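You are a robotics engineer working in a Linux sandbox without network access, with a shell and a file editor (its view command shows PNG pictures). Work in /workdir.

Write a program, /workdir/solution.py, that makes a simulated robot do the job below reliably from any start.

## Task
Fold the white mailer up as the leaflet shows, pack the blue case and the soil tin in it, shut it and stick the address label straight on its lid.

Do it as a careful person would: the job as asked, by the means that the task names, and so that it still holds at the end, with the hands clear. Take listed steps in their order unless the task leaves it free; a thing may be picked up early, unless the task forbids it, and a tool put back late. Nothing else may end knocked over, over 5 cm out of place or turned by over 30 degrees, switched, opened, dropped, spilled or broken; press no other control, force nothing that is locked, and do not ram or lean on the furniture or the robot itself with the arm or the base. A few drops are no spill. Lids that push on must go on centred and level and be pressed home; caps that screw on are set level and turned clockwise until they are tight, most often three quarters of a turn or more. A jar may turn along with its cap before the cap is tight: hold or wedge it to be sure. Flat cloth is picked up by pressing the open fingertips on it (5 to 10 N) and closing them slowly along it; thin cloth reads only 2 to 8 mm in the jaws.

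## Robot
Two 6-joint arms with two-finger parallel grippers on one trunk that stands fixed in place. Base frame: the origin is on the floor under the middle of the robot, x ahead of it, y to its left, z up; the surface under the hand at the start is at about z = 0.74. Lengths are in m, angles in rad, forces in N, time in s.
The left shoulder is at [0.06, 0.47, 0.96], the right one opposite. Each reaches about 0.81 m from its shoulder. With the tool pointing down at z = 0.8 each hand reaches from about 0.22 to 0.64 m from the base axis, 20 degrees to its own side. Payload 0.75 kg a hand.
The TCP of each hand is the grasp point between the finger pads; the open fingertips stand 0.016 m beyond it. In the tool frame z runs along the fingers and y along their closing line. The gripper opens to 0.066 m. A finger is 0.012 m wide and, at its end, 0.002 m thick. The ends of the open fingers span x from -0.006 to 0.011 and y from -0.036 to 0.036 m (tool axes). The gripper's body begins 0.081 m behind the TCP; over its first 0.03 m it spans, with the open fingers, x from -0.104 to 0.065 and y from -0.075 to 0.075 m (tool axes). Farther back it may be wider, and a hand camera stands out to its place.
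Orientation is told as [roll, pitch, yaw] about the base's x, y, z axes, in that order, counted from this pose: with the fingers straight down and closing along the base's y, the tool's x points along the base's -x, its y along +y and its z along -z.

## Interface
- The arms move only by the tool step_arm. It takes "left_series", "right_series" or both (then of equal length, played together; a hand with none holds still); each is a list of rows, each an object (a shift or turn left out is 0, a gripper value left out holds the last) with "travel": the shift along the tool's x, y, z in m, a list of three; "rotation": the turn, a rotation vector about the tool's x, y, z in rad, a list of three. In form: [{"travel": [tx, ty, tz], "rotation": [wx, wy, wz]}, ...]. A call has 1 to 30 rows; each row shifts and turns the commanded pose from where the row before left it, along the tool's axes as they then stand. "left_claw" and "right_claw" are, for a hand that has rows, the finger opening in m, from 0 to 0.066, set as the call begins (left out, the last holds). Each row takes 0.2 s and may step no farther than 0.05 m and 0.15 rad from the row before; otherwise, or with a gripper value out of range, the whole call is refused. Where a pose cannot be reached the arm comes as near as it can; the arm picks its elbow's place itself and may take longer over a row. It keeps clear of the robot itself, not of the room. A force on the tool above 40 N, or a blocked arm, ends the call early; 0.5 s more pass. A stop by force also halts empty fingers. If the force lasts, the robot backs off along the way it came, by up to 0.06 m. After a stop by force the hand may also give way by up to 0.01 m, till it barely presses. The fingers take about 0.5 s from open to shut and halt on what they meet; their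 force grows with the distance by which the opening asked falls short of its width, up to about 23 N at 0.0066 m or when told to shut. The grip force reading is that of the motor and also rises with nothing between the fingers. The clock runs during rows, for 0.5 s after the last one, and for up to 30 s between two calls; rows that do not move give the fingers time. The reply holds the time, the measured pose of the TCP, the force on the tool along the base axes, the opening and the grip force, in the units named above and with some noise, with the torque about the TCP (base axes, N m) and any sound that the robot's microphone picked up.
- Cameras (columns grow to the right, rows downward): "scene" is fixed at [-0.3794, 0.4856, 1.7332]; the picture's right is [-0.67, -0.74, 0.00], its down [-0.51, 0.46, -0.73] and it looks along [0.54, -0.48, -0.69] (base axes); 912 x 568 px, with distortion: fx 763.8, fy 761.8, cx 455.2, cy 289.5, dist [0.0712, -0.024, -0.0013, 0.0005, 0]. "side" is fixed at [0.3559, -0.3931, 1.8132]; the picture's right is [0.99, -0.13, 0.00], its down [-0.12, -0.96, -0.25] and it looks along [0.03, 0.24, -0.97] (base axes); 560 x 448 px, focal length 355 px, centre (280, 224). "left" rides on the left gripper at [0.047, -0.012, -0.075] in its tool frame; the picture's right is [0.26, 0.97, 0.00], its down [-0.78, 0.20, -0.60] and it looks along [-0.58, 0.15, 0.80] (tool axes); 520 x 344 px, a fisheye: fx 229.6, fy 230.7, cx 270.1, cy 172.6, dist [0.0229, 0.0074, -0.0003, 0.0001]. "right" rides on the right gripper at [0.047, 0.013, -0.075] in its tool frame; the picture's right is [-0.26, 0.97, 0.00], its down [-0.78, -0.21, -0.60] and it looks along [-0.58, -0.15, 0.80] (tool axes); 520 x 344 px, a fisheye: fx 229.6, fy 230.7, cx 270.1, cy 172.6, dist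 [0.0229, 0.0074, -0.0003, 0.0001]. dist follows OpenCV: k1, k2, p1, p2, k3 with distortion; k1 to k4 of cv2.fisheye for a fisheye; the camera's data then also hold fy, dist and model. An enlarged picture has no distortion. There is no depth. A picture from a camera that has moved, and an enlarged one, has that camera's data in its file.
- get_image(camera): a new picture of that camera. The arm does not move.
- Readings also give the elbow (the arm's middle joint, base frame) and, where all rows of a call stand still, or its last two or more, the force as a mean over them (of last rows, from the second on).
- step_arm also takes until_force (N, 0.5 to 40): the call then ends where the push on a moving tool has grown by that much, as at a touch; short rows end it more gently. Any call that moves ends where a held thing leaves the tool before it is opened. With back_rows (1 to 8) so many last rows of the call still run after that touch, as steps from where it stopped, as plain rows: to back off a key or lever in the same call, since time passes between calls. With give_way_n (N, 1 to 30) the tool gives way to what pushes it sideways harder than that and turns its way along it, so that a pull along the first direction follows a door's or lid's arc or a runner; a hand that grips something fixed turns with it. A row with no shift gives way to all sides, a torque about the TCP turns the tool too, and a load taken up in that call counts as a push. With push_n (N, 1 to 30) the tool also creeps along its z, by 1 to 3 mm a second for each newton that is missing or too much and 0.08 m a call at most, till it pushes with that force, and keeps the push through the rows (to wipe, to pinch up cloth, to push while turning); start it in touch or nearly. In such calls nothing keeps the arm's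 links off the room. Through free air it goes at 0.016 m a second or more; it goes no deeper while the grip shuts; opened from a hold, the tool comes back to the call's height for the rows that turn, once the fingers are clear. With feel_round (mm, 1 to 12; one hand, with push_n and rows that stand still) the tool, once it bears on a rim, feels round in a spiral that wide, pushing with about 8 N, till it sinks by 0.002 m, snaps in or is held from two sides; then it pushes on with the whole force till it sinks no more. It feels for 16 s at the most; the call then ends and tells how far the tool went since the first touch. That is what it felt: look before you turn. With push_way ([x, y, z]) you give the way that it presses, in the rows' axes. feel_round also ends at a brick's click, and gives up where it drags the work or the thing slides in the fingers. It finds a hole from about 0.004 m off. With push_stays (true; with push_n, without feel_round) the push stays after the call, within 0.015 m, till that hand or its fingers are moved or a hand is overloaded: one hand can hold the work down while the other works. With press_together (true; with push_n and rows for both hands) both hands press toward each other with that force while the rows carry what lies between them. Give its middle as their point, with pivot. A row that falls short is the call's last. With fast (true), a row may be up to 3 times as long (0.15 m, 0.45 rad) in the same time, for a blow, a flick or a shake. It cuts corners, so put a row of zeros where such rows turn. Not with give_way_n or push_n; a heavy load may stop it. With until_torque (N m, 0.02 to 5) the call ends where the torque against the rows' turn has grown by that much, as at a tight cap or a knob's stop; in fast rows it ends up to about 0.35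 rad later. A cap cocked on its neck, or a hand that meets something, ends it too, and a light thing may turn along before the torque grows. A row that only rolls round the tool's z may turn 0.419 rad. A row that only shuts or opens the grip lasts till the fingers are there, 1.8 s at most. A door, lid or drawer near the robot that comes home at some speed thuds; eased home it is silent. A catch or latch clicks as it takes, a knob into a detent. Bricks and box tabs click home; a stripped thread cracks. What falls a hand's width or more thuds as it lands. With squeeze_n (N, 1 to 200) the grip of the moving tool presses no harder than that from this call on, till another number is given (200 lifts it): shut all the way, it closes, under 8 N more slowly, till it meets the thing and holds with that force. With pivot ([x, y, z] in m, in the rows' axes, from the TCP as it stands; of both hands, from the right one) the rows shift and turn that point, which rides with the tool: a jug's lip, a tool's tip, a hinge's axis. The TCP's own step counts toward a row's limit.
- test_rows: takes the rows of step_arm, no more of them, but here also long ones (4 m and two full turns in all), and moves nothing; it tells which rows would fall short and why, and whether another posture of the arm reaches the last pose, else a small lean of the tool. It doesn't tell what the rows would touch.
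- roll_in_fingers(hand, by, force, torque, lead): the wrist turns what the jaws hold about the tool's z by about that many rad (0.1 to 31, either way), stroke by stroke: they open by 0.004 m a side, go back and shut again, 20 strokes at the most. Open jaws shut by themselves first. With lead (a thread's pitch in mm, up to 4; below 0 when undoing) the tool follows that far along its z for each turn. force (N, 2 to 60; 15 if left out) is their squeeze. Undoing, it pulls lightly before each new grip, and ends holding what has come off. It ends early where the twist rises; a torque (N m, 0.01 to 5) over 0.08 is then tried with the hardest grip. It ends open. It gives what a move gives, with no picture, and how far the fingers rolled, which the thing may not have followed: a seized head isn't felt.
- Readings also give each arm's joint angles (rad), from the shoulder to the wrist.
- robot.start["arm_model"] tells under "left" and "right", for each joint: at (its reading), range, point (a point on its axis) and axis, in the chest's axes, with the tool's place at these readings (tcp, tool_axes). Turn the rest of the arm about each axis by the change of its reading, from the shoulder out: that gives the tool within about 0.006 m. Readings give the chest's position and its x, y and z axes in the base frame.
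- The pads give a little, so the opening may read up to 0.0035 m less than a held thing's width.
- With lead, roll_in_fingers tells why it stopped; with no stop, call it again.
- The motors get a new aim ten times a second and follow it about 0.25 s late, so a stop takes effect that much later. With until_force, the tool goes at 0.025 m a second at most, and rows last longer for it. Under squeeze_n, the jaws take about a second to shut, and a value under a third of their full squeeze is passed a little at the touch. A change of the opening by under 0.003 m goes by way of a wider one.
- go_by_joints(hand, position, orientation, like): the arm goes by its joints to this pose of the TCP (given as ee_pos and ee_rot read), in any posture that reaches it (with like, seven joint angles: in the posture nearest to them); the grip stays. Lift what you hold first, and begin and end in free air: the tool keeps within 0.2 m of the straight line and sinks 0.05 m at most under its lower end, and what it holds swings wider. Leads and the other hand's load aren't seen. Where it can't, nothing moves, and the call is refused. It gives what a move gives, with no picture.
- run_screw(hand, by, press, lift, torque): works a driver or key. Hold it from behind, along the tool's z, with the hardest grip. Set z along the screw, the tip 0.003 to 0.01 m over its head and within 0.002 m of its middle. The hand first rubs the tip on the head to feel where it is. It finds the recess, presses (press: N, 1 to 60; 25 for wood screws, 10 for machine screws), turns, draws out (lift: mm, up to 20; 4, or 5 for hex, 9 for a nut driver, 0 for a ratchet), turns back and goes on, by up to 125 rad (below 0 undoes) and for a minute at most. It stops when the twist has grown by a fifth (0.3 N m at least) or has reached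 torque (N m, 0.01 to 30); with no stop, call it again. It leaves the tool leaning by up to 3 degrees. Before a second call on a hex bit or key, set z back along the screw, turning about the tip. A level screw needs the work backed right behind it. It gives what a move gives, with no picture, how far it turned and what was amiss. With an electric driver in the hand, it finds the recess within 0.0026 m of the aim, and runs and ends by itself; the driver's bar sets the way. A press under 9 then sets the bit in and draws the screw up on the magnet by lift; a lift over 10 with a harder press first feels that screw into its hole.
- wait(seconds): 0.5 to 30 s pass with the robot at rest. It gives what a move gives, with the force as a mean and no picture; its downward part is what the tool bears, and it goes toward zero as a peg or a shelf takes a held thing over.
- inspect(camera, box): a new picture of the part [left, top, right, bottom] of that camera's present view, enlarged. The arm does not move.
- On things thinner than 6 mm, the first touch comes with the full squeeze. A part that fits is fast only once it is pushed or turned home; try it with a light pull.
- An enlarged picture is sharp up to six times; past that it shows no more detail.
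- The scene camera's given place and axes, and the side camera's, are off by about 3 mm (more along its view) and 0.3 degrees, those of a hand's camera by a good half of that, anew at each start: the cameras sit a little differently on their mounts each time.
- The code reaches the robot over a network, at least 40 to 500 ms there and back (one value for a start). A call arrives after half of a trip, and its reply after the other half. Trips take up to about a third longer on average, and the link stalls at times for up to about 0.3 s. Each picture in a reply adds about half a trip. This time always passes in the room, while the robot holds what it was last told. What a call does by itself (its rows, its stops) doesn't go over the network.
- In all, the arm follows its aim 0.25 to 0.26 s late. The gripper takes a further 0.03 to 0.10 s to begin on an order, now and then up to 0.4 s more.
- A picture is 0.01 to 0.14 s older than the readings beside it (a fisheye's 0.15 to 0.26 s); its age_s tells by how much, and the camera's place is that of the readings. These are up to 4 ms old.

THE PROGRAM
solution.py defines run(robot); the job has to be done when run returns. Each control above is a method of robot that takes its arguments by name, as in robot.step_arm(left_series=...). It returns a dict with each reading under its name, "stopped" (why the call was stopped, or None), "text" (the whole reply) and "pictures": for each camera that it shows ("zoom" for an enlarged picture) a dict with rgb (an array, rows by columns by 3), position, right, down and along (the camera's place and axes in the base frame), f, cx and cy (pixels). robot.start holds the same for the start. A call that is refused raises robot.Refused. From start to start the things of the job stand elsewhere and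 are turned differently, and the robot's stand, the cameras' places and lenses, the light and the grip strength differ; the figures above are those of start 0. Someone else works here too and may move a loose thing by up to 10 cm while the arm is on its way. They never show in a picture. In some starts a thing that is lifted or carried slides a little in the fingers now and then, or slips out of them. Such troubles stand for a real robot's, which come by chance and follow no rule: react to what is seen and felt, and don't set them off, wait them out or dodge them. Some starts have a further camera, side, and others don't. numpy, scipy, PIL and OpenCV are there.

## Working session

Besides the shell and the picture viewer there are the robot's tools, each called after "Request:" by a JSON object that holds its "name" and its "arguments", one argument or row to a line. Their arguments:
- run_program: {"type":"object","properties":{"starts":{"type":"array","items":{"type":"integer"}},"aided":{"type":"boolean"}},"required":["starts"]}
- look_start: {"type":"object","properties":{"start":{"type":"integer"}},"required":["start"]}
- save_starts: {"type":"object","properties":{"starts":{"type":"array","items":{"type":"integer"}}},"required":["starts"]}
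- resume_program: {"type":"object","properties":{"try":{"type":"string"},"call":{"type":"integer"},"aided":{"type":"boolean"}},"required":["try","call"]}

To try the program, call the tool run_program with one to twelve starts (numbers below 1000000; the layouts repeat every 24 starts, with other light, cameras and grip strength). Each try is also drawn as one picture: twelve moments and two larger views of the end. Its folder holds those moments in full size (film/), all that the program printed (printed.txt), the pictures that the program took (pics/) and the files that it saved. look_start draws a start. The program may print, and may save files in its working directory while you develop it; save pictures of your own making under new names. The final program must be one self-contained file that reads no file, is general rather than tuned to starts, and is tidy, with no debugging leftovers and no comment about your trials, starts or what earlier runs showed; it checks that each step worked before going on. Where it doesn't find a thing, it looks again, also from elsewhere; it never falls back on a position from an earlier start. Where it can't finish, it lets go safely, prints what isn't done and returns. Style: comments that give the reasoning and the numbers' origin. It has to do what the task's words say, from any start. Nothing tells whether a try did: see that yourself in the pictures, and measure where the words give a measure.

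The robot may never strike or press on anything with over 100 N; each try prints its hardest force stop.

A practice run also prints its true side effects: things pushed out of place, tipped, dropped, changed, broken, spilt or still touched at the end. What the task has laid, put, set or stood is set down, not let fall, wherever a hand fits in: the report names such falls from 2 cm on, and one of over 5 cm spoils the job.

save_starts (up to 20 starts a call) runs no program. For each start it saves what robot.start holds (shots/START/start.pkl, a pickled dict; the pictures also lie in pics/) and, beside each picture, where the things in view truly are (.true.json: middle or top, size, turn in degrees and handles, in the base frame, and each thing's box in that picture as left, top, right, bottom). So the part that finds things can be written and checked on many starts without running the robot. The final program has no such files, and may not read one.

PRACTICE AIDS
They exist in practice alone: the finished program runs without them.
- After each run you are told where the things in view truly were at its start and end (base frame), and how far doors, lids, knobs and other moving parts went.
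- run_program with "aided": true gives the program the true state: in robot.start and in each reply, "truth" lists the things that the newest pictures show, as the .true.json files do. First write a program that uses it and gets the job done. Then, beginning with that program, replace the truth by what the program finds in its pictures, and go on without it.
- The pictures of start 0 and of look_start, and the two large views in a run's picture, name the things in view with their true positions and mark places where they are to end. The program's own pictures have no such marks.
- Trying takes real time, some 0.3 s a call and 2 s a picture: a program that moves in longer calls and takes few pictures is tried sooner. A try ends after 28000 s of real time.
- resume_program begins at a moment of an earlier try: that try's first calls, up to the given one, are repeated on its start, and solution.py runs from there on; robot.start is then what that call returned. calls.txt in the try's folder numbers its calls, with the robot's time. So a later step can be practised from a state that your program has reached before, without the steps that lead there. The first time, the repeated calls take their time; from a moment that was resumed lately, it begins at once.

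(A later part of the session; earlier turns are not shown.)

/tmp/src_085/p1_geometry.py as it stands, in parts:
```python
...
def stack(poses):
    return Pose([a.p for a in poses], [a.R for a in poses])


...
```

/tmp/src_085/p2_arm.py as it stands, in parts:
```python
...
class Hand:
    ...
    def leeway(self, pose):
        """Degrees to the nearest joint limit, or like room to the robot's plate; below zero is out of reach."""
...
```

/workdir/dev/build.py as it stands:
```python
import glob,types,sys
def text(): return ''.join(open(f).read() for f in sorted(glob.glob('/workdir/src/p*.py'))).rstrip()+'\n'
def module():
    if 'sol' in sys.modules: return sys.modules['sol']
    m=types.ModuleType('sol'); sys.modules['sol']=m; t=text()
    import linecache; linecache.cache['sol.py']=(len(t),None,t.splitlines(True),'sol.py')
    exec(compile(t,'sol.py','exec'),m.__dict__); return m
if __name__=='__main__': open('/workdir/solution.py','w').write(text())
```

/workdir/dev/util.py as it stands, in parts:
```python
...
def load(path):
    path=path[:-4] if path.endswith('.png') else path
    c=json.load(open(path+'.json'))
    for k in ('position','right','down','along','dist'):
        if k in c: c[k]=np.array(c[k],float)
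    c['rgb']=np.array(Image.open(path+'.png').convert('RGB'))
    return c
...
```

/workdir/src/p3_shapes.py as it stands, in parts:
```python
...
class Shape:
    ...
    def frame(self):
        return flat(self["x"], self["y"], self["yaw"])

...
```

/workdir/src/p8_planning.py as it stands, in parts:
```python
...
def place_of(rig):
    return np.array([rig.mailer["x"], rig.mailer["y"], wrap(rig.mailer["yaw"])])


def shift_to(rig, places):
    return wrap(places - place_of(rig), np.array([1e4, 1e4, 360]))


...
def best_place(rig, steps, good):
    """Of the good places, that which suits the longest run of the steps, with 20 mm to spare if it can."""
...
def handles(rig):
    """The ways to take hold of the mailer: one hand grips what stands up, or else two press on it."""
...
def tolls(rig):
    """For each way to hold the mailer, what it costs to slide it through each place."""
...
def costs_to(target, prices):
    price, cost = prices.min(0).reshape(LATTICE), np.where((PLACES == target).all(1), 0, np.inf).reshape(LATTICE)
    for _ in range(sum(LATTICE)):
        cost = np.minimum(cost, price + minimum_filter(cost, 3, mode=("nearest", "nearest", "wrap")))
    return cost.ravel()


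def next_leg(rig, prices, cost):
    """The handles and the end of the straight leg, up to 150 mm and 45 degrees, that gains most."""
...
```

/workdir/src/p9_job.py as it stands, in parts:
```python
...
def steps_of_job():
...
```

```bash
cd /workdir; cat src/p9*.py; cat dev/hook.py
```

```text
# ---------------------------------------------------------------------------------------------
# The job
# ---------------------------------------------------------------------------------------------

# Where the left hand looks at the blank from (the right one mirrors it): place, fingers, closing
# line and mount. They differ in every joint, so that each joint's reading error can be told apart.
LOOKOUTS = (((330, 170, 150), (0, -0.3, -1), X, -Y), ((430, 120, 130), (0.25, -0.25, -1), Y, -X),
            ((300, 70, 140), (0.1, 0, -1), Y, X), ((400, 200, 170), (0, -0.8, -0.6), X, Y),
            ((330, 130, 130), (-0.3, 0.25, -1), Y, X), ((400, 30, 130), (0.3, -0.4, -1), Y, X))


def survey(rig):
    """Finds the blank, calibrates arms and cameras on its outline, and maps what stands round it."""
    for hand in rig.hands.values():
        rig.take_aim(hand, rig.parking(hand))
        hand.goal = hand.pose()
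        rig.park(hand)
    wide = [rig.picture(name) for name in rig.wide]
    rig.mailer = measure(wide, rig.mailer.but(dict(x=380, y=0)), span=260, swing=180)
    views = [view for view in (rig.zoom(name, rig.mailer.points()) for name in rig.wide) if view]
    fit(views, rig.mailer, dict(x=30, y=30, yaw=10))
    rig.frame = Pose()
    for s, hand in rig.hands.items():
        views.append(rig.picture(hand.name))
        for lookout in LOOKOUTS:
            place, fingers, closing, bulk = np.array(lookout) * (1, -s, 1)
            rig.fly(hand, Pose(place, tool(fingers, closing, bulk)))
            views.append(rig.picture(hand.name))
        wide += [rig.picture(name) for name in rig.wide]        # now the arm hides other things
        rig.park(hand)
    fit(views, rig.mailer, dict(x=10, y=10, yaw=2), (40, 30, 20, 12, 8, 5, 3, 3, 2), calibrate=True)
    for hand in rig.hands.values():
        found, shown = agreement([view for view in views if view.camera.hand is hand], rig.mailer)
        rig.require(found > max(0.55 * shown, 150), f"the {hand.name} hand's pictures of the blank do not agree")
    views = wide + [view for view in views if view.camera.hand]
    for thing, side in ((rig.case, 1), (rig.label, -1)):
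        score, thing.frame = spot(views, thing, (430, -320 * side), 300, thing.frame.p[2])
        rig.require(score > 0.3, f"the {thing.name} is not to be seen")
    # The tin shares the case's board. A closer look will confirm it.
    rig.tin.frame = spot(views, rig.tin, rig.case.frame.p, 110, BOARD)[1]
    rig.ground.carve(views + list(rig.wide.values()), rig.mailer, rig.case, rig.label)
    rig.look()


# `ways` are the choices for what happens at the mailer; `fetch` comes before that, elsewhere.
# Afterwards the `creases` are measured, `check` looks at the loose things, and `done` judges.
# `ahead` has to fit at the same place, since the mailer is hard to take hold of in between.
Step = namedtuple("Step", "name ways done creases fetch check ahead", defaults=((), None, None, None))


def steps_of_job():
    def bend(name, ways, least, *creases):
        return Step(name, ways, lambda rig: all(rig.mailer[crease] > least for crease in creases), creases)

    def pack(name):
        def with_thing(function):
            return lambda rig: function(rig, getattr(rig, name))
        return Step(f"pack the {name}", [with_thing(set_down)], with_thing(lambda rig, thing: thing.placed), (),
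                    with_thing(pick_up), with_thing(check_packed))

    word, steps = {1: "right", -1: "left"}, []
    walls, wings = ([(name, s) for s in SIDES] for name in ("outer", "wing"))
    for s in SIDES:
        steps += [bend(f"lift the {word[s]} back ear", [partial(prise, side=h, flap=BACK_EAR[s], slant=12) for h in (s, -s)],
                       4, ("back ear", s)),
                  bend(f"lift the {word[s]} side wall", [partial(prise, side=s, flap=INNER[s])], 4, ("inner", s)),
                  bend(f"fold the {word[s]} back ear", [partial(fold_back_ear, s=s)], 68, ("back ear", s))]
    steps += [bend("lift the front wall", [partial(prise, side=s, flap=FRONT[s], pinch=13.5) for s in (-1, 1)], 4, "front"),
              bend("fold the front wall", [partial(fold_front, s=s) for s in (-1, 1)], 74, "front")]
    steps += [bend(f"fold the {word[s]} front ear", [partial(fold_front_ear, s=s)], 68, ("front ear", s)) for s in (-1, 1)]
    return steps + [
        Step("roll one side wall", [partial(roll_first, s=s) for s in SIDES], lambda rig: len(open_sides(rig)) < 2,
             ("back", *walls)),
        Step("roll the other side wall", [roll_second], lambda rig: not open_sides(rig), walls),
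        pack("case"), pack("tin"),
        bend("crease the tuck flap", [crease_tuck], 40, "tuck"),
        Step("crease the wings and the lid", [crease_wings],
             lambda rig: rig.mailer["lid"] > 10 and min(rig.mailer[wing] for wing in wings) > 72,
             ("back", "lid", *wings), ahead=shut),
        bend("shut the lid", [shut], 84, "lid"),
        Step("square the walls", [square_up], lambda rig: rig.squared, ("lid",)),
        Step("stick the label on", [lay_label], lambda rig: rig.label.placed, (), fetch_label, check_labelled),
        Step("wipe the label down", [wipe_label], lambda rig: rig.wiped)]


def put_back(rig):
    hand, thing, taken, _ = rig.load
    pose = rig.frame.inverse() @ taken
    rig.fly(hand, pose + 35 * Z)
    press(rig, hand.to(pose, push=-2 * Z))
    rig.load = None
    let_go(rig, hand, min(hand.gap + 16, 66))


def back_off(rig, trouble):
    """Gets the hands free of the card after a setback."""
    if rig.load and (isinstance(trouble, Slipped) or rig.load.hand.gap < rig.load.thing.size[2] - 1):
        under = rig.load.hand.pose().p * (1, 1, 0)
        if rig.load.thing is not rig.label:
            rig.load.thing.frame = Pose(under + support(rig, under) * Z, rig.load.thing.frame.R)
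        rig.load = None
    for hand in rig.hands.values():
        hand.goal, loaded = hand.pose(), rig.load and rig.load.hand is hand
        if cKDTree(rig.mailer.points()).query(hand.goal.p)[0] < 50 or hand.goal.p[2] < 60:
            with suppress(Setback):
                let_go(rig, hand, None if loaded else min(hand.gap + 14, 66), 55)
    if rig.load and rig.load.thing is not rig.label:
        put_back(rig)
    for hand in rig.hands.values():
        rig.fly(hand, rig.frame.inverse() @ rig.parking(hand))


def review(rig, step):
    """Sees what a step did. If that is a surprise, the hands' cameras look from both sides as well."""
    expected, sure = rig.mailer, False
    with suppress(Setback):
        sure = rig.look(*step.creases)
    if not sure:
        for s, hand in rig.hands.items():
            place = (np.clip(rig.mailer["x"], 300, 420), rig.mailer["y"] - 210 * s, 180)
            rig.fly(hand, rig.frame.inverse() @ Pose(place, tool(-Z, X, s * Y)), claw=66)
        rig.mailer = rig.mailer.but({crease: expected[crease] for crease in step.creases})
        rig.look(*step.creases, hands=rig.hands.values())
    if step.check and not rig.load:
        step.check(rig)
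        rig.withdraw()


def work(rig, steps):
    """Takes the first step that isn't done, until none is left or one has failed too often."""
    tries = Counter()
    while todo := [step for step in steps if not step.done(rig)]:
        step = todo[0]
        rig.attempt = tries[step.name]
        tries[step.name] += 1
        if rig.attempt == 6:
            raise Stuck(f"six tries did not {step.name}")
        try:
            way = step.ways[0] if rig.load else make_room(rig, todo)
            if step.fetch and not rig.load:
                step.fetch(rig)
            way(rig)
            rig.withdraw()
            review(rig, step)
        except Setback as trouble:
            print(f"Trying again to {step.name}: {trouble}.")
            for mend in (partial(back_off, rig, trouble), partial(review, rig, step)):
                with suppress(Setback):
                    mend()


def run(robot):
    rig, steps = Rig(robot), steps_of_job()
    try:
        for last in (False, False, True):
            try:
                survey(rig)
                break
            except Setback as trouble:
                if last:
                    raise Stuck(trouble)
        work(rig, steps)
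    except Stuck as trouble:
        print(f"Giving up: {trouble}. Not done: {', '.join(step.name for step in steps if not step.done(rig))}.")
    with suppress(Setback):
        if rig.load:
            put_back(rig)
        for hand in rig.hands.values():
            rig.park(hand)
"""dev only: runs src with logging, checkpoints and optional truth correction"""
import sys,pickle,time,glob,traceback,os; sys.path.insert(0,'/workdir/dev')
import build; S=build.module()
import numpy as np, cv2
np.set_printoptions(suppress=True,precision=1,linewidth=200)
NAMES={'back wall':'back','front wall':'front','lid':'lid','tuck flap':'tuck','lid tuck flap':'tuck'}
for w,s in (('right',1),('left',-1)):
    for a,b in (('outer wall','outer'),('wall top','rim'),('inner wall','inner'),('back ear','back ear'),('front ear','front ear'),('lid wing','wing')): NAMES[f'{w} {a}']=(b,s)
def short(k): return {'back':'BW','front':'FW','lid':'L','tuck':'T'}.get(k,k) if isinstance(k,str) else 'rl'[k[1]<0]+{'outer':'O','rim':'R','inner':'I','back ear':'BE','front ear':'FE','wing':'W'}[k[0]]
def getstate(v):
    d={k:getattr(v,k) for k in('camera','shake','lens','told','q') if hasattr(v,k)}; d['png']=cv2.imencode('.png',v.rgb,[cv2.IMWRITE_PNG_COMPRESSION,1])[1]; return d
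def setstate(v,d):
    S.View.__init__(v,dict(position=[0,0,0],right=S.X,down=S.Y,along=S.Z,rgb=cv2.imdecode(d.pop('png'),1)),S.Camera()); v.__dict__.update(d)
S.View.__getstate__=getstate; S.View.__setstate__=setstate
S.Rig.__getstate__=lambda r:{k:v for k,v in r.__dict__.items() if k!='robot'}
def I(v): return ' '.join(str(int(round(x))) for x in v)
class Spy:
    def __init__(s,robot,n=0):
        s.r=robot; s.start=robot.start; s.Refused=robot.Refused; s.n=n; s.T={}; s.things={}; s.rig=None; s.t=robot.start.get('t',0); s.f=open('trace.txt','w'); s.shown={}; s.take(robot.start); s.views=[]; s.pics=0
    def take(s,r):
        for t in r.get('truth',[]):
            n=t['name']
            if 'now' in t and n.startswith('white mailer '): s.T[NAMES.get(n[13:],n)]=(t['now'],s.n)
            s.things[n]=dict(t,n=s.n)
    def place(s):
        T=s.things; m=T.get('white mailer')
        if not m: return None
        P=[(0,0)];W=[m['centre'][:2]]
        for n,p in(('left outer wall',(-93,0)),('right outer wall',(93,0)),('front wall',(0,-59)),('back wall',(0,59))):
            t=T.get('white mailer '+n)
            if t and t['n']==m['n']: P.append(p);W.append(t['pivot'][:2])
        P=np.array(P)@[1,1j];W=np.array(W)@[1e3,1e3j]
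        e=((W-W.mean())*np.conj(P-P.mean())).sum()+4000*np.exp(1j*np.radians(m['yaw']));e/=abs(e);o=W.mean()-e*P.mean()
        return np.array([o.real,o.imag,np.degrees(np.angle(e))])
    def log(s,x,show=False):
        s.f.write(x+'\n'); s.f.flush()
        if show: print(x)
    def __getattr__(s,name):
        fn=getattr(s.r,name)
        def call(**k):
            where=[f'{f.name}:{f.lineno}' for f in traceback.extract_stack() if f.filename=='sol.py' and f.name not in('run','work','play','follow','go','<lambda>','<listcomp>','<genexpr>','picture','zoom')]
            try: r=fn(**k)
            except s.Refused as e: s.log(f'-- REFUSED {name} {where} {e}',True); raise
            s.n+=1; s.take(r); s.t=r.get('t',s.t)
            if name in('get_image','inspect'): s.pics+=1; s.log(f'{s.n} {name} {k["camera"]}'); return r
            o=f'{s.n} t{s.t:.0f} '+'>'.join(where[-3:]); g=s.rig
            if g:
                for h in g.hands.values():
                    if h.name+'_series' in k or k.get('hand')==h.name or np.abs(h.push).sum():
                        h.read(r); p=g.where(h).p; o+=f' |{h.name[0]} {I(p)} e {I(p-g.goal(h).p)} F {I(g.frame.R.T@r[h.name+"_wrist_force"])} g{h.gap:.1f}'
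            p=s.place(); o+=' ||'
            if p is not None and (np.abs(p-s.shown.get('p',0))>(1.5,1.5,.8)).any(): s.shown['p']=p; o+=f' box {I(p)}'
            if p is not None and s.things['white mailer']['tilt']: o+=f' tilt{s.things["white mailer"]["tilt"]}'
            for c,(v,n) in s.T.items():
                if abs(v-s.shown.get(c,0))>1.5: s.shown[c]=v; o+=f' {short(c)}={v:.0f}'
            s.log(o)
            for l in r['text'].split('\n'):
                if l and not l.startswith(('t:','left_','right_','chest','left joints','right joints','stops so far')): s.log('   >> '+l[:200])
            return r
        return call
class Done(Exception): pass
def run(robot,trust=False,tries=3,upto=None,resume=None,start=None,until=1e9,before=None,n0=None):
    open('sol.py','w').write(build.text()); spy=Spy(robot,n0 or (resume[1] if resume else 0)); count={}
    R=S.Rig; init,look,picture,zoom,find,room,fit,backoff=R.__init__,R.look,R.picture,R.zoom,S.find,S.make_room,S.fit,S.back_off
    def _init(r,robot): init(r,robot); spy.rig=r
    def keep(f):
        def g(r,*a):
            v=f(r,*a)
            if v: v.n=spy.n; spy.views.append(v)
            return v
        return g
    def dump(kind,**k): pickle.dump(dict(k,views=spy.views,T=spy.T,place=spy.place(),things=spy.things,n=spy.n),open(f'{kind}{spy.n}.pkl','wb'))
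    def _look(r,*creases,**k):
        spy.views=[]; prior=r.mailer; t0=time.process_time(); err=None
        sure=False
        try: sure=look(r,*creases,**k)
        except S.Setback as e: err=e
        dump('look',prior=prior,creases=creases,got=r.mailer,hands=[h.name for h in k.get('hands',())])
        p=spy.place(); o=f'   LOOK {I(S.place_of(r))}'+(' FAILED' if err else '' if sure else ' unsure'); fix={}
        if p is not None:
            if not hasattr(r,'gauge'): r.gauge=np.clip(S.wrap(S.place_of(r)-p,np.array([1e4,1e4,360])),-12,12); o+=f' GAUGE {r.gauge}'
            p=p+r.gauge; d=S.wrap(S.place_of(r)-p,np.array([1e4,1e4,360])); o+=f' err {d}'
            if err or (np.abs(d)>(9,9,3)).any(): fix.update(zip(('x','y','yaw'),p))
        for c in creases:
            o+=f' {short(c)}={r.mailer[c]:.0f}'
            if c in spy.T:
                v,n=spy.T[c]; o+=f'({v:.0f}{"?" if n<spy.n-3 else ""})'
                if abs(v-r.mailer[c])>5 and n>=spy.n-(12 if err else 4): fix[c]=v
        a,b=S.agreement(spy.views,r.mailer); o+=f' agree {a:.0f}/{b} cpu {time.process_time()-t0:.1f}'
        spy.log(o+(' WRONG' if fix else ''),bool(fix))
        if trust: r.expect(fix); r.frame=r.mailer.frame()
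        elif err: raise err
        return sure
    def _find(r,thing,*a,**k):
        spy.views=[]; prior=thing.frame; err=None
        try: find(r,thing,*a,**k)
        except S.Setback as e: err=e
        dump('find',prior=prior,thing=thing,mailer=r.mailer); t=spy.things.get(thing.name); o=f'   FIND {thing.name} {thing.frame.p}'+(' FAILED' if err else ''); bad=err
        if t:
            c=1e3*np.array(t['centre'])-S.TABLE-thing.size[2]/2*S.Z+getattr(r,'gauge',S.ZERO)*(1,1,0); d=thing.frame.p-c; o+=f' err {d} yaw {S.wrap(np.degrees(np.arctan2(thing.frame.R[1,0],thing.frame.R[0,0]))-t["yaw"],180):.0f}'; bad=err or np.abs(d).max()>9
            if trust and bad: thing.frame=S.flat(c[0],c[1],t['yaw'])+min((0,3,8,75),key=lambda z:abs(z-c[2]))*S.Z; err=None
        spy.log(o,bool(bad))
        if err: raise err
    def _fit(views,shape,*a,**k):
        out=fit(views,shape,*a,**k)
        if k.get('calibrate'): spy.log('   CAL '+' '.join(f'{h.name} {np.degrees(h.offset)}' for h in spy.rig.hands.values()))
        return out
    def ck(r): pickle.dump((r,spy.T,spy.things),open(f'ck{spy.n}.pkl','wb'))
    def _room(r,steps):
        n=steps[0].name; count[n]=count.get(n,0)+1; ck(r)
        spy.log(f'== {spy.n} t{spy.t:.0f} {n}'+(f' #{count[n]}' if count[n]>1 else ''),count[n]>1)
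        if count[n]>(max(tries,4) if n.startswith('lift') else tries) or n==upto or spy.t>until: raise Done(n)
        n0=spy.n; t0=time.process_time(); way=room(r,steps)
        if spy.n>n0: ck(r); spy.log(f'== {spy.n} t{spy.t:.0f} slid to {I(S.place_of(r))} cpu {time.process_time()-t0:.0f}')
        spy.log(f'   way {steps[0].ways.index(way)}'); return way
    def _back(r,e): spy.log(f'   SETBACK {e}'); backoff(r,e)
    R.__init__,R.look,R.picture,R.zoom,S.find,S.make_room,S.fit,S.back_off=_init,_look,keep(picture),keep(zoom),_find,_room,_fit,_back
    try:
        if resume:
            d=resume[0] if '_' in resume[0] else resume[0]+'_*'
            r,spy.T,spy.things=pickle.load(open(glob.glob(f'/workdir/runs/{d}/ck{resume[1]}.pkl')[0],'rb')); r.robot=spy; spy.rig=r
            if before: before(r)
            def fake(x,robot): x.__dict__.update(r.__dict__); spy.rig=x
            R.__init__=fake; S.survey=lambda r:None
        S.run(spy)
    except Done as e: print('HALT at',e)
    except Exception: spy.log(traceback.format_exc()[-1500:],True)
    spy.log(f'END calls {spy.n} t {spy.t:.0f} pics {spy.pics} '+' '.join(f'{short(c)}={v:.0f}' for c,(v,n) in spy.T.items() if abs(v)>2),True)
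```

```bash
cd /workdir; cat src/p2*.py; cat dev/plan_test.py; cat dev/st.sh; cat dev/env.py | head -60
```

```text
# ---------------------------------------------------------------------------------------------
# Arms. A hand's pose has the tool's axes and lies in the middle between the fingertips.
# ---------------------------------------------------------------------------------------------

TIP = np.array([2.5, 0.0, 16.0])        # that middle, from the TCP (the task's finger figures)
DOWN = np.diag([-1.0, 1.0, -1.0])       # tool axes at roll = pitch = yaw = 0
# Links, from arm_model. With all joints at zero the arm points straight up.
UPPER_ARM, FOREARM, WRIST = np.array([59.5, 0.0, 300.0]), 300.0, 199.8
JOINT_AXES = (Z, Y, Y, Z, Y, Z)
# The ranges of arm_model, less room for the reading errors, a stretched elbow and a straight wrist.
JOINT_LOW = np.radians([-168, -98, 22, -168, 10, -169])
JOINT_HIGH = np.radians([168, 66, 172, 168, 121, 169])
STIFFNESS = 1e3 * np.array([80, 200, 190, 20, 100, 50])     # N mm per rad, from the sag under load


def block(x, y, z):
    """Points on the faces of a box, about 10 mm apart."""
    points = grid(*[np.linspace(a, b, 2 + int((b - a) / 11)) for a, b in (x, y, z)])
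    return points[((points == points.min(0)) | (points == points.max(0))).any(1)]


# The gripper behind its fingers, measured in the pictures: rail, plate, camera, mount and motor.
GRIPPER = np.vstack([block((-20, 25), (-76, 76), (-99, -73)), block((-35, 32), (-50, 50), (-104, -97)),
                     block((45, 66), (-22, 22), (-94, -71)), block((-110, -35), (-26, 26), (-137, -94)),
                     block((-35, 20), (-22, 22), (-215, -99))]) - TIP
BULK = np.r_[grid([-110], [-26, 26], [-137, -115, -94]), grid([-20, 25], [-76, 76], [-73]), [(66, 0, -71)]] - TIP
# One finger of the shut gripper: a wedge that grows from 12 x 2 mm to 57 x 26 mm.
FINGER = np.array([(x * min(6 + 0.34 * d, 28.5), y, -d) for d in range(0, 90, 6) for x in (-1, -0.5, 0, 0.5, 1)
                   for y in (0.08 * d, min(2 + 0.47 * d, 26))])


def gripper_points(gap):
    return np.vstack([(FINGER + gap / 2 * Y) * (1, s, 1) for s in SIDES] + [GRIPPER])


def fingertip(place, R, toward, gap):
    """The pose that puts the lowest corner of one fingertip, that toward a direction, at a place."""
    corner = (-6 * np.clip(R[2, 0] / 0.1, -1, 1), np.sign(R[:, 1] @ toward) * (gap / 2 + 1), 0)
    return Pose(place - R @ corner, R)


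Move = namedtuple("Move", "hand poses claw push contact")


class Hand:
    """One arm: its kinematics, the errors of its readings and what it was last told."""

    def __init__(self, start, side):
        self.side, self.name = side, "right" if side > 0 else "left"
        shoulder = np.add(start["arm_model"][self.name]["point"][1], start["chest position"])
        self.shoulder = 1e3 * shoulder - TABLE
        self.offset = np.zeros(6)       # true joints less read ones; the hand's camera finds them
        # Friction and weight keep each joint short of its aim. That lag is learnt on the way, as
        # weights of the terms of lag_terms(), beginning with what is usual for these arms.
        self.lag = 1e-3 * np.array([[0, 5, 0], [0, 11, 16], [0, 10, 9], [0, 3, 25], [0, 3, 14], [0, 5, 0]], float)
        self.lag_doubt = np.array([np.diag([2e-3, 3e-3, 8e-3]) ** 2] * 6)
        self.read(start)
        self.rest()
        self.goal, self.push, self.claw = self.pose(), ZERO, self.gap

    def to(self, *poses, claw=None, push=None, contact=ZERO):
        """A move through poses; if given, with a new opening, and a new force at a point of the hand."""
        return Move(self, poses, claw, None if push is None else tuple(push), tuple(contact))

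    def read(self, reply):
        tcp = Pose(1e3 * np.array(reply[self.name + "_ee_pos"]) - TABLE,
                   Rotation.from_euler("xyz", reply[self.name + "_ee_rot"]).as_matrix() @ DOWN)
        self.told = tcp @ Pose(TIP)
        self.q = self.joints(self.told)         # steadier than the joint readings
        self.gap = 1e3 * reply[self.name + "_finger_gap"]
        self.posture = reply[self.name + "_joint angles"]

    def rest(self):
        """At the start and after a stop the robot aims so that the hand about stays where it is."""
        self.way, self.aim_known = np.zeros(6), False
        self.aim = self.aims([self.q + self.offset], [ZERO], ZERO)[0]

    def pose(self):
        return self.chain(self.q + self.offset)[0]

    def chain(self, q):
        """The hand's pose and the joints' twists, for one set of joints or an array of them."""
        frame, twists = Pose(self.shoulder), []
        links = (ZERO, UPPER_ARM, FOREARM * Z, ZERO, ZERO, WRIST * Z + TIP)
        for axis, angle, link in zip(JOINT_AXES, np.moveaxis(np.degrees(q), -1, 0), links):
            frame = frame @ Pose(R=turn(axis, angle))
            twists.append(twist(frame.p, frame.R @ axis))
            frame = frame @ Pose(link)
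        return frame, np.stack(twists, -2)

    def joints(self, pose):
        """Joints for poses, with the elbow up and the wrist bent down."""
        w = pose(-TIP - WRIST * Z) - self.shoulder
        upper, crook = np.linalg.norm(UPPER_ARM), np.arctan2(UPPER_ARM[0], UPPER_ARM[2])
        d = np.clip(np.linalg.norm(w, axis=-1), 10, upper + FOREARM - 1e-3)
        heading, pitch = np.arctan2(w[..., 1], w[..., 0]), np.arctan2(np.hypot(w[..., 0], w[..., 1]), w[..., 2])
        lift = pitch - np.arccos((upper ** 2 + d * d - FOREARM ** 2) / (2 * upper * d)) - crook
        slope = pitch + np.arccos((FOREARM ** 2 + d * d - upper ** 2) / (2 * FOREARM * d))
        M = turn(Y, -np.degrees(slope)) @ turn(Z, -np.degrees(heading)) @ pose.R
        return np.stack([heading, lift, slope - lift, np.arctan2(M[..., 1, 2], M[..., 0, 2]),
                         np.arccos(np.clip(M[..., 2, 2], -1, 1)), np.arctan2(M[..., 2, 1], -M[..., 2, 0])], -1)

    def leeway(self, pose):
        """Degrees to the nearest joint limit, or like room to the robot's plate; below zero is out of reach."""
        q = self.joints(pose)
        # The robot keeps off its plate by the pose that it reads. test_rows puts that limit at
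        # x = 168 and z = 100; 10 mm are added.
        corners = self.chain(q - self.offset)[0](BULK)
        room = np.maximum(corners[..., 0] - 178, corners[..., 2] - 110).min(-1)
        return np.minimum(np.degrees(np.minimum(q - JOINT_LOW, JOINT_HIGH - q).min(-1)), room / 2)

    def torques(self, q, point, force):
        """What the joints bear for a force at a point of the hand, in N mm."""
        pose, twists = self.chain(q)
        return twists @ np.r_[force, np.cross(pose(point), force)]

    def lag_terms(self, q):
        """For each joint: a constant, the way it last moved, and the lever of the hand's weight."""
        return np.c_[np.ones(6), self.way, self.torques(q, -110 * Z, Z) / 400]

    def aims(self, path, pushes, contact):
        """What to command so that the soft joints follow a path and press with given forces."""
        at, aims = self.q + self.offset, []
        self.run = np.zeros(6)          # how far each joint has gone one way
        for q, push in zip(path, pushes):
            moves = np.abs(q - at) > 7e-4
            way = np.where(moves, np.sign(q - at), self.way)
            self.run = np.where(way == self.way, self.run, 0) + moves * np.abs(q - at)
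            self.way, at = way, np.where(moves, q, at)
            lead = (self.lag * self.lag_terms(q)).sum(1) + self.torques(q, contact, push) / STIFFNESS
            aims.append(self.chain(q - self.offset + lead)[0])
        return aims

    def learn(self):
        """Kalman update of the lag after a move through free air."""
        lags, terms = self.joints(self.aim) - self.q, self.lag_terms(self.q + self.offset)
        for j in np.flatnonzero((self.run > 3e-3) & self.aim_known):
            P = self.lag_doubt[j] + np.diag([7e-4, 3e-4, 0]) ** 2
            gain = P @ terms[j] / (terms[j] @ P @ terms[j] + 1.5e-3 ** 2)
            self.lag[j] += gain * (lags[j] - terms[j] @ self.lag[j])
            self.lag_doubt[j] = P - np.outer(gain, terms[j] @ P)


import sys; sys.path.insert(0,'/workdir/dev')
from env import *
def truth(k): return {t['name']:t for f in glob.glob(f'/workdir/shots/{k}/pics/*.true.json') for t in (lambda j: j if isinstance(j,list) else j.get('things',j))(json.load(open(f)))}
def fake(k):
    class R: start=pickle.load(open(f'/workdir/shots/{k}/start.pkl','rb'))
    r=Rig(R); T=truth(k)
    fr=lambda n:flat(*(1e3*np.array(T[n]['centre'][:2])),T[n]['yaw'])
    m=T['white mailer']; r.mailer=r.mailer.but(dict(x=1e3*m['centre'][0],y=1e3*m['centre'][1],yaw=m['yaw'])); r.frame=r.mailer.frame()
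    r.case.frame=fr('blue case')+8*Z; r.tin.frame=fr('soil tin')+8*Z; r.label.frame=fr('address label')+75*Z
    g=r.ground; g.carve(list(r.wide.values()),r.mailer,r.case,r.label); seen=g.heights.copy()
    b=fr('blue case').inverse()(g.cells); f=fr('address label').inverse()(g.cells)
    H=np.where((abs(b[:,0])<76)&(abs(b[:,1]+39)<86),26,0)+np.where((abs(f[:,0])<60)&(abs(f[:,1]-41)<60),75,0)
    H=np.where((g.cells[:,0]>620)&(cv2.erode(seen,np.ones((5,5))).ravel()>100)&(H==0),330,H); g.settle(H.astype(float)); g.seen=seen
    return r
if __name__=='__main__':
    steps=steps_of_job()
    for k in map(int,sys.argv[1:]):
        r=fake(k); out=[f'{k}: {place_of(r).astype(int)}']; t0=time.time()
        def sl(r,moves,end): r.expect(dict(zip(('x','y','yaw'),end))); out.append(f'>{np.rint(end).astype(int)}'+('!' if sl.P[:,np.abs(shift_to(r,PLACES)).sum(1).argmin()].min()>30 else ''))
        def ct(t,P): sl.P=P; C=costs_to(t,P); c=C[np.abs(shift_to(r,PLACES)).sum(1).argmin()]; out.append(f'|{i}'+(f' COST{c:.0f}' if c>60 else '')); return C
        S.slide=sl; S.costs_to=ct; Rig.withdraw=lambda r:None
        for i,s in enumerate(steps):
            try: way=make_room(r,steps[i:])
            except (Stuck,Setback) as e: out.append(f'STUCK {i} {e};'); way=s.ways[0]
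            if s.ways.index(way): out.append(f'w{i}')
            t=Rehearsal(r); way(t); r.expect({k:v for k,v in t.mailer.state.items() if k not in('x','y','yaw')})
        print(' '.join(' '.join(out).split()).replace('[ ','['),f'{time.time()-t0:.0f}s',flush=True)
#!/bin/bash
# st.sh run 'from-regex' ['to-regex'] [lines] : trace between step headers, idle hand dropped
awk -v a="$2" -v b="${3:-zzzz}" '/^==/{ if (f && $0 ~ b) exit; if ($0 ~ a) f=1 } f' /workdir/runs/$1/trace.txt | grep -v "get_image\|inspect" | python3 -c "
import sys,re
last={}
for l in sys.stdin:
    l=l.rstrip()
    l=re.sub(r'^(\d+ t\d+ )(?:\S+>)*(\S+>\S+ )',r'\1\2',l); l=re.sub(r':\d+>','>',l)
    for h in 'rl':
        m=re.search(r' \|'+h+r' (\S+) (\S+) (\S+) e \S+ \S+ \S+ F (\S+) (\S+) (\S+) g(\S+)',l)
        if m:
            v=list(map(float,m.groups()))
            if h in last and l.count(' |r ')+l.count(' |l ')>1 and all(abs(a-b)<=t for a,b,t in zip(v,last[h],(1,1,1,5,5,5,1))): l=l.replace(m[0],'')
            else: last[h]=v
    print(re.sub(r' \|\|$','',l)[:210])
" | head -${4:-200}
import sys,pickle,json,time,glob,os; sys.path.insert(0,'/workdir/dev')
import build; S=build.module(); globals().update({k:v for k,v in S.__dict__.items() if k[0]!='_'})
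np.set_printoptions(suppress=True,precision=1,linewidth=200)
def overlay(view,shape,reach=3,size=None):
    im=view.rgb[...,::-1].copy(); m=match(view,shape,shape.frames(),reach)
    if len(m.points):
        for u,f,o in zip(view.pixels(m.points),m.found,m.open):
            if abs(u).max()<3000: cv2.circle(im,tuple(np.rint(u*4).astype(int).tolist()),6,(0,0,255) if f else (0,255,255) if o else (255,128,0),-1,shift=2)
    return im
def sheet(ims,path='/tmp/a.png',cols=3,size=(520,344)):
    ims=[cv2.resize(i,size,interpolation=cv2.INTER_AREA) for i in ims]; ims+=[np.zeros_like(ims[0])]*(-len(ims)%cols)
    cv2.imwrite(path,np.vstack([np.hstack(ims[i:i+cols]) for i in range(0,len(ims),cols)]))
```

```bash
cd /workdir; sed -n '/^== 41 /,$p' runs/086_start17/trace.txt | cut -c1-260 | head -30; echo; sed -n '/^== 170 /,$p' runs/086_start12/trace.txt | cut -c1-260 | head -30; grep -n '^==' runs/086_start12/trace.txt
```

```text
== 41 t75 lift the right back ear
42 t92 slide:1910>approach:1026>fly:943 |r 137 2 65 e 0 2 0 F 1 -2 0 g20.5 ||
43 t99 slide:1910>approach:1026>fly:943 |l -151 36 80 e -14 36 15 F -4 -1 1 g20.5 ||
44 t101 slide:1910>approach:1026>fly:943 |l -137 1 66 e 0 1 2 F -2 0 0 g20.5 ||
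45 inspect scene
46 get_image right
47 get_image left
   LOOK 306 -111 -64 err [ 0.3 -0.7 -0.1] agree 341/362 cpu 0.3
48 t103 slide:1910>approach:1030>arrive:909 |r 137 -1 64 e 0 -1 -1 F -1 5 -2 g20.5 |l -138 -1 65 e 0 -1 0 F -3 0 1 g20.5 ||
   SETBACK the left hand cannot reach
49 t107 back_off:2046>fly:943 |r 225 -84 191 e 0 0 1 F 0 2 0 g20.5 ||
50 t114 back_off:2046>fly:943 |l -375 221 182 e 29 -4 -8 F 3 2 1 g20.5 ||
51 t115 back_off:2046>fly:943 |l -403 225 191 e 1 0 1 F 1 2 1 g20.5 ||
52 inspect scene
53 inspect side
   LOOK 306 -111 -64 err [-0.1  0.  -0. ] rBE=-0(0) agree 338/364 cpu 0.3
== 53 t115 lift the right back ear #2
54 t124 slide:1910>approach:1026>fly:943 |r 138 0 64 e 0 0 -1 F 1 -2 1 g20.5 ||
55 t131 slide:1910>approach:1026>fly:943 |l -152 36 79 e -15 36 14 F -2 0 0 g20.5 ||
56 t133 slide:1910>approach:1026>fly:943 |l -137 -1 64 e 0 -1 0 F -3 0 0 g20.5 ||
57 inspect scene
58 get_image right
59 get_image left
   LOOK 306 -112 -64 err [ 0.5 -0.8 -0.2] agree 337/359 cpu 0.4
60 t135 slide:1910>approach:1030>arrive:909 |r 136 1 64 e -1 1 -1 F 0 3 -1 g20.5 |l -137 -1 65 e 0 -1 0 F -4 -1 0 g20.5 ||
61 t136 slide:1910>approach:1030>arrive:913 |r 137 -1 65 e -1 -1 0 F 0 2 -1 g20.5 ||
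   SETBACK the left hand cannot reach
62 t140 back_off:2046>fly:943 |r 224 -84 191 e 0 -1 1 F -1 2 0 g20.5 ||
63 t147 back_off:2046>fly:943 |l -375 221 182 e 29 -4 -8 F 2 1 0 g20.5 ||
64 t148 back_off:2046>fly:943 |l -404 225 190 e 0 0 0 F 3 1 0 g20.5 ||

== 170 t248 lift the right back ear #2
171 t257 slide:1910>approach:1026>fly:943 |r 137 -3 65 e -1 0 0 F 1 1 1 g20.3 ||
172 t261 slide:1910>approach:1026>fly:943 |l 6 -88 66 e 1 1 1 F -2 -2 1 g20.3 ||
173 inspect scene
174 get_image right
175 get_image left
   LOOK 352 17 -120 err [-0.9  0.3 -0.4] agree 320/342 cpu 0.4
176 t264 slide:1910>approach:1030>arrive:909 |r 138 -3 64 e 0 0 -1 F -3 1 -1 g20.3 |l 3 -92 62 e -1 -3 -2 F 0 -1 1 g20.3 ||
177 t265 slide:1910>approach:1030>arrive:913 |l 6 -88 66 e 1 1 2 F 0 2 -2 g20.3 ||
178 t266 slide:1910>approach:1030>arrive:913 |l 4 -90 63 e -1 -1 -2 F 0 1 0 g20.3 ||
179 t268 slide:1911>drag:1889>press:1068 |r 140 -4 12 e 2 0 0 F 0 0 1 g20.3 |l 4 -90 11 e -1 -1 -1 F 0 1 1 g20.3 ||
180 t269 slide:1911>drag:1889>press:1069 |r 145 -4 3 e 7 -1 -1 F 7 2 19 g20.3 |l 3 -92 5 e -2 -3 0 F -5 -9 20 g20.3 ||
   SETBACK the left hand cannot reach
181 t271 back_off:2042>let_go:1357 |r 145 -6 4 e 0 -2 0 F 5 -2 6 g33.9 |l 3 -92 5 e -2 -3 0 F -6 -10 21 g20.3 ||
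182 t272 back_off:2042>let_go:1358 |r 158 5 56 e 0 0 0 F -2 0 -1 g34.3 |l 3 -92 5 e -2 -3 0 F -5 -9 21 g20.3 ||
183 t274 back_off:2042>let_go:1357 |l 4 -91 5 e 1 0 0 F -2 -3 4 g34.3 || box 355 18 -120
184 t275 back_off:2042>let_go:1358 |l -12 -101 56 e -2 -1 -1 F 1 3 -1 g34.3 ||
185 t279 back_off:2046>fly:943 |r 328 167 190 e 0 0 0 F -2 1 0 g34.3 ||
186 t283 back_off:2046>fly:943 |l -277 -186 191 e -1 1 1 F 0 3 -1 g34.3 ||
187 inspect scene
188 inspect side
   LOOK 353 16 -120 err [-0.4 -0.2 -0.2] rBE=-0(0) agree 368/390 cpu 0.4
== 188 t283 lift the right back ear #3
189 t293 slide:1910>approach:1026>fly:943 |r 138 -3 64 e -1 0 -1 F 1 0 1 g20.3 ||
190 t297 slide:1910>approach:1026>fly:943 |l 4 -90 63 e -1 -1 -1 F -2 -2 1 g20.3 ||
191 inspect scene
192 get_image right
193 get_image left
   LOOK 353 17 -120 err [-1.1  0.2 -0.3] agree 326/345 cpu 0.3
194 t300 slide:1910>approach:1030>arrive:909 |r 139 -4 64 e 0 -1 -1 F -2 0 -1 g20.3 |l 4 -89 64 e -1 0 -1 F 1 4 -1 g20.3 ||
44:== 41 t80 lift the right back ear
197:== 170 t248 lift the right back ear #2
219:== 188 t283 lift the right back ear #3
240:== 205 t318 lift the right back ear #4
294:== 250 t384 lift the right back ear #5
```

```bash
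cd /workdir; sed -n '/^def hover/,/^def prise/p' src/p6*.py | head -60; grep -n "^def " src/p6*.py src/p7*.py; cat > /tmp/r1.py <<'E'
import sys; sys.path.insert(0,'/workdir/dev')
from env import *
import hook
S=hook.S; globals().update({k:v for k,v in S.__dict__.items() if k[0]!='_'})
for run,n in(('086_start17',41),('086_start12',170)):
    r,T,th=pickle.load(open(f'/workdir/runs/{run}/ck{n}.pkl','rb'))
    print(run,place_of(r),[np.degrees(h.offset) for h in r.hands.values()])
    steps=steps_of_job(); prices=tolls(r)
    target=best_place(r,steps,(np.abs(PLACES[:,2]+90)<=40)&(prices.min(0)<100)); cost=costs_to(target,prices)
    i=np.abs(shift_to(r,PLACES)).sum(1).argmin()
    print('target',target,cost[i])
    for k,mv in enumerate(handles(r)):
        print(k,[m.poses[0].p.round() for m in mv],prices[k,i],[m.hand.leeway(r.frame@stack([m.poses[0],m.poses[0]+60*Z])).round(1) for m in mv],[(r.frame@m.poses[0]).p.round() for m in mv])
    mv,end=next_leg(r,prices,cost); print([m.poses[0].p.round() for m in mv],end)
E
python /tmp/r1.py
```

```text
def hover(move, height=70):
    return move.hand.to(move.poses[0] + height * Z, claw=move.claw)


def press(rig, *moves):
    """Down onto the card: quickly to 8 mm over it, then gently until the hands push as told."""
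    rig.go(*[hover(move, 8) for move in moves])
    rig.go(*moves, step=4, hold=1)
    # Where the card lies lower than reckoned, a hand has spent some of its push on the way there.
    sunk = {move.hand: rig.goal(move.hand).p[2] - rig.where(move.hand).p[2] for move in moves if move.push}
    if max(sunk.values(), default=0) > 1.5:
        rig.go(*[hand.to(rig.goal(hand) + -depth * Z) for hand, depth in sunk.items() if depth > 0], hold=1)


def lift(rig, *hands, height=75):
    rig.go(*[hand.to(rig.goal(hand) + 10 * Z, rig.goal(hand) + height * Z, push=ZERO) for hand in hands])


def grasp(rig, *moves):
    """Along the fingers onto the card, and shut."""
    rig.arrive(*[move.hand.to(*move.poses) for move in moves], step=18, within=3)
    rig.go(*[move.hand.to(claw=0) for move in moves], hold=3, squeeze=200)
    # The pads give, so 3 mm of card read about 1.8 mm and empty jaws 0.
    rig.require(all(move.hand.gap > 0.8 for move in moves), "the fingers missed the card")


def holding(rig, side, x, y, gap, force=12):
    """A crease is stronger than the blank is heavy, so the idle hand pins the floor to the table."""
    R = lean(side, 27, closing=Y, bulk=side * X)
    return rig.hands[side].to(fingertip((x, y, CARD), R, ZERO, gap), claw=gap, push=-force * Z)


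def across(flap, tilt, slant):
    """Tool axes with the jaws across a flap, leaning toward its edge and, off the mount, along it."""
    return turn(np.cross(Z, flap.out), tilt) @ turn(np.cross(Z, flap.aside), slant) @ tool(-Z, flap.out, flap.bulk)


def prise(rig, side, flap, slant=0, pinch=6.5):
src/p6_folding.py:15:def lean(side, out=0, forward=0, closing=X, bulk=-Y):
src/p6_folding.py:20:def on(rig, panel, point, angles=None):
src/p6_folding.py:25:def hover(move, height=70):
src/p6_folding.py:29:def press(rig, *moves):
src/p6_folding.py:39:def lift(rig, *hands, height=75):
src/p6_folding.py:43:def grasp(rig, *moves):
src/p6_folding.py:51:def holding(rig, side, x, y, gap, force=12):
src/p6_folding.py:57:def across(flap, tilt, slant):
src/p6_folding.py:62:def prise(rig, side, flap, slant=0, pinch=6.5):
src/p6_folding.py:93:def fold_over(rig, flap, holder, most, dwell, slant=0, last_tilt=25, stiffness=0):
src/p6_folding.py:131:def fold_back_ear(rig, s):
src/p6_folding.py:136:def fold_front(rig, s):
src/p6_folding.py:141:def fold_front_ear(rig, s):
src/p6_folding.py:159:def raise_back(rig, s):
src/p6_folding.py:214:def tip_back(rig, hand, by):
src/p6_folding.py:220:def roll(rig, s):
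src/p6_folding.py:309:def side_grip(rig, s, forward=5):
src/p6_folding.py:314:def hold_side(rig, move):
src/p6_folding.py:319:def let_go(rig, hand, gap=28, back=50):
src/p6_folding.py:324:def open_sides(rig):
src/p6_folding.py:328:def roll_first(rig, s):
src/p6_folding.py:340:def roll_second(rig):
src/p7_closing.py:7:def find(rig, thing, hand):
src/p7_closing.py:26:def support(rig, place):
src/p7_closing.py:33:def berth(rig, thing):
src/p7_closing.py:44:def choose_grip(rig, thing):
src/p7_closing.py:61:def pick_up(rig, thing):
src/p7_closing.py:81:def set_down(rig, thing):
src/p7_closing.py:96:def check_packed(rig, thing):
src/p7_closing.py:105:def crease_tuck(rig):
src/p7_closing.py:122:def wing_grip(rig, s, angle):
src/p7_closing.py:128:def crease_wing(rig, s):
src/p7_closing.py:165:def crease_wings(rig):
src/p7_closing.py:189:def behind_lid(rig, angle, off=0):
src/p7_closing.py:194:def shut(rig):
src/p7_closing.py:233:def square_up(rig):
src/p7_closing.py:254:def fetch_label(rig):
src/p7_closing.py:278:def lay_label(rig):
src/p7_closing.py:297:def check_labelled(rig):
src/p7_closing.py:305:def wipe_label(rig):
086_start17 [ 305.8 -110.8  -63.9] [array([ 1.5,  0.3, -0.2, -4. ,  0.1,  0.3]), array([-0.9,  0.4, -0.6,  3.3,  1.2,  1.1])]
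target [ 320 -140  -90] 210.0
0 [array([137.,   0.,   5.]), array([-137.,    0.,    5.])] 133.0 [array([29.4, 37.9]), array([-10.3,  -4.5])] [array([ 366., -234.,    5.]), array([245.,  12.,   5.])]
1 [array([140.,   5.,   5.]), array([  3., 257.,   5.])] 133.0 [array([ 5.7, 15.9]), array([-13.5, -10.6])] [array([ 372., -235.,    5.]), array([538.,  -0.,   5.])]
2 [array([140.,   5.,   5.]), array([  3., 185.,   5.])] 133.5 [array([ 8.3, 18.1]), array([-13.6, -10.6])] [array([ 371., -234.,    5.]), array([474., -32.,   5.])]
3 [array([138.,  -3.,   5.]), array([  5., -89.,   5.])] 133.0 [array([32.4, 40.4]), array([-15.2,  -2.6])] [array([ 364., -236.,    5.]), array([ 228., -154.,    5.])]
4 [array([-137.,    0.,    5.]), array([137.,   0.,   5.])] 133.0 [array([-8.9, 13.1]), array([-13.3, -10.6])] [array([245.,  12.,   5.]), array([ 366., -234.,    5.])]
5 [array([-140.,    5.,    5.]), array([ -3., 257.,   5.])] 133.0 [array([-13.7,  16.4]), array([-13.5, -10.6])] [array([249.,  17.,   5.]), array([535.,   5.,   5.])]
6 [array([-140.,    5.,    5.]), array([ -3., 185.,   5.])] 133.5 [array([-13.5,  16.6]), array([-13.5, -10.6])] [array([248.,  16.,   5.]), array([471., -26.,   5.])]
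7 [array([-138.,   -3.,    5.]), array([ -5., -89.,   5.])] 133.0 [array([-2.8,  8.5]), array([-13.5, -10.6])] [array([242.,  12.,   5.]), array([ 224., -146.,    5.])]
8 [array([  3., 257.,   5.]), array([140.,   5.,   5.])] 133.0 [array([-13.4, -10.6]), array([-13.4, -10.6])] [array([538.,  -0.,   5.]), array([ 372., -235.,    5.])]
9 [array([ -3., 257.,   5.]), array([-140.,    5.,    5.])] 133.0 [array([-13.5, -10.6]), array([-14.8,  15.2])] [array([535.,   5.,   5.]), array([249.,  17.,   5.])]
10 [array([  0., 256.,   5.]), array([  0., -86.,   5.])] 133.0 [array([-13.4, -10.6]), array([-13.5, -10.6])] [array([536.,   2.,   5.]), array([ 228., -149.,    5.])]
11 [array([  3., 185.,   5.]), array([140.,   5.,   5.])] 133.5 [array([-13.5, -10.6]), array([-13.4, -10.6])] [array([474., -32.,   5.]), array([ 371., -234.,    5.])]
12 [array([ -3., 185.,   5.]), array([-140.,    5.,    5.])] 133.5 [array([-13.5, -10.6]), array([-15. ,  14.9])] [array([471., -26.,   5.]), array([248.,  16.,   5.])]
13 [array([  0., 184.,   5.]), array([  0., -86.,   5.])] 133.5 [array([-13.5, -10.6]), array([-13.5, -10.6])] [array([471., -30.,   5.]), array([ 228., -149.,    5.])]
14 [array([  5., -89.,   5.]), array([138.,  -3.,   5.])] 133.0 [array([-14.5,  15.7]), array([-13.4, -10.6])] [array([ 228., -154.,    5.]), array([ 364., -236.,    5.])]
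15 [array([ -5., -89.,   5.]), array([-138.,   -3.,    5.])] 133.0 [array([-11.7,  13.7]), array([-2.2, 18.6])] [array([ 224., -146.,    5.]), array([242.,  12.,   5.])]
16 [array([  0., -86.,   5.]), array([  0., 256.,   5.])] 133.0 [array([-15.4,  14.6]), array([-13.5, -10.6])] [array([ 228., -149.,    5.]), array([536.,   2.,   5.])]
17 [array([  0., -86.,   5.]), array([  0., 184.,   5.])] 133.5 [array([-15.4,  14.6]), array([-13.5, -10.6])] [array([ 228., -149.,    5.]), array([471., -30.,   5.])]
[array([137.,   0.,   5.]), array([-137.,    0.,    5.])] [ 310. -110.  -80.]
086_start12 [ 352.6   16.7 -120.4] [array([ 1. ,  0.6, -0.5, -4.4,  1.5,  1. ]), array([ 0.8, -0. , -0.1, -2.1,  0.9,  0.4])]
target [320 -10 -90] 3.0
0 [array([137.,   0.,   5.]), array([-137.,    0.,    5.])] 101.0 [array([-9.1, -9.4]), array([22.7, 29.4])] [array([ 283., -102.,    5.]), array([422., 135.,   5.])]
1 [array([140.,   5.,   5.]), array([  3., 257.,   5.])] 101.0 [array([-14.1,  15.9]), array([-13.3, -10.6])] [array([ 286., -107.,    5.]), array([ 573., -116.,    5.])]
2 [array([140.,   5.,   5.]), array([  3., 185.,   5.])] 101.5 [array([-14.5,  15.5]), array([-13.4, -10.6])] [array([ 286., -106.,    5.]), array([511., -80.,   5.])]
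3 [array([138.,  -3.,   5.]), array([  5., -89.,   5.])] 1.0 [array([15.1, 18.7]), array([ 7.9, 15.2])] [array([ 280., -101.,    5.]), array([273.,  57.,   5.])]
4 [array([-137.,    0.,    5.]), array([137.,   0.,   5.])] 101.0 [array([-13.4, -10.6]), array([-13.5, -10.6])] [array([422., 135.,   5.]), array([ 283., -102.,    5.])]
5 [array([-140.,    5.,    5.]), array([ -3., 257.,   5.])] 101.0 [array([-13.4, -10.6]), array([-13.3, -10.6])] [array([428., 135.,   5.]), array([ 576., -111.,    5.])]
6 [array([-140.,    5.,    5.]), array([ -3., 185.,   5.])] 101.5 [array([-13.4, -10.6]), array([-13.4, -10.6])] [array([427., 135.,   5.]), array([514., -74.,   5.])]
7 [array([-138.,   -3.,    5.]), array([ -5., -89.,   5.])] 101.0 [array([-13.4, -10.6]), array([-17.8,  12.1])] [array([420., 137.,   5.]), array([278.,  66.,   5.])]
8 [array([  3., 257.,   5.]), array([140.,   5.,   5.])] 101.0 [array([-13.5, -10.6]), array([-17.7,   0.5])] [array([ 573., -116.,    5.]), array([ 286., -107.,    5.])]
9 [array([ -3., 257.,   5.]), array([-140.,    5.,    5.])] 101.0 [array([-13.6, -10.6]), array([17.6, 14.8])] [array([ 576., -111.,    5.]), array([428., 135.,   5.])]
10 [array([  0., 256.,   5.]), array([  0., -86.,   5.])] 101.0 [array([-13.5, -10.6]), array([-17.5,  12.2])] [array([ 574., -113.,    5.]), array([278.,  60.,   5.])]
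11 [array([  3., 185.,   5.]), array([140.,   5.,   5.])] 101.5 [array([-13.5, -10.6]), array([-18. , -10.6])] [array([511., -80.,   5.]), array([ 286., -106.,    5.])]
12 [array([ -3., 185.,   5.]), array([-140.,    5.,    5.])] 101.5 [array([1. , 6.1]), array([20.6, 26.7])] [array([514., -74.,   5.]), array([427., 135.,   5.])]
13 [array([  0., 184.,   5.]), array([  0., -86.,   5.])] 101.5 [array([-13.6, -10.6]), array([-17.5,  12.2])] [array([512., -76.,   5.]), array([278.,  60.,   5.])]
14 [array([  5., -89.,   5.]), array([138.,  -3.,   5.])] 101.0 [array([-13.6, -10.6]), array([-13.5, -10.6])] [array([273.,  57.,   5.]), array([ 280., -101.,    5.])]
15 [array([ -5., -89.,   5.]), array([-138.,   -3.,    5.])] 101.0 [array([-12.9,  15.5]), array([17.3, 23.5])] [array([278.,  66.,   5.]), array([420., 137.,   5.])]
16 [array([  0., -86.,   5.]), array([  0., 256.,   5.])] 101.0 [array([-11.8,   5.8]), array([-13.3, -10.6])] [array([278.,  60.,   5.]), array([ 574., -113.,    5.])]
17 [array([  0., -86.,   5.]), array([  0., 184.,   5.])] 101.5 [array([-11.8,   5.8]), array([-13.4, -10.6])] [array([278.,  60.,   5.]), array([512., -76.,   5.])]
[array([138.,  -3.,   5.]), array([  5., -89.,   5.])] [ 340.   10. -110.]
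```

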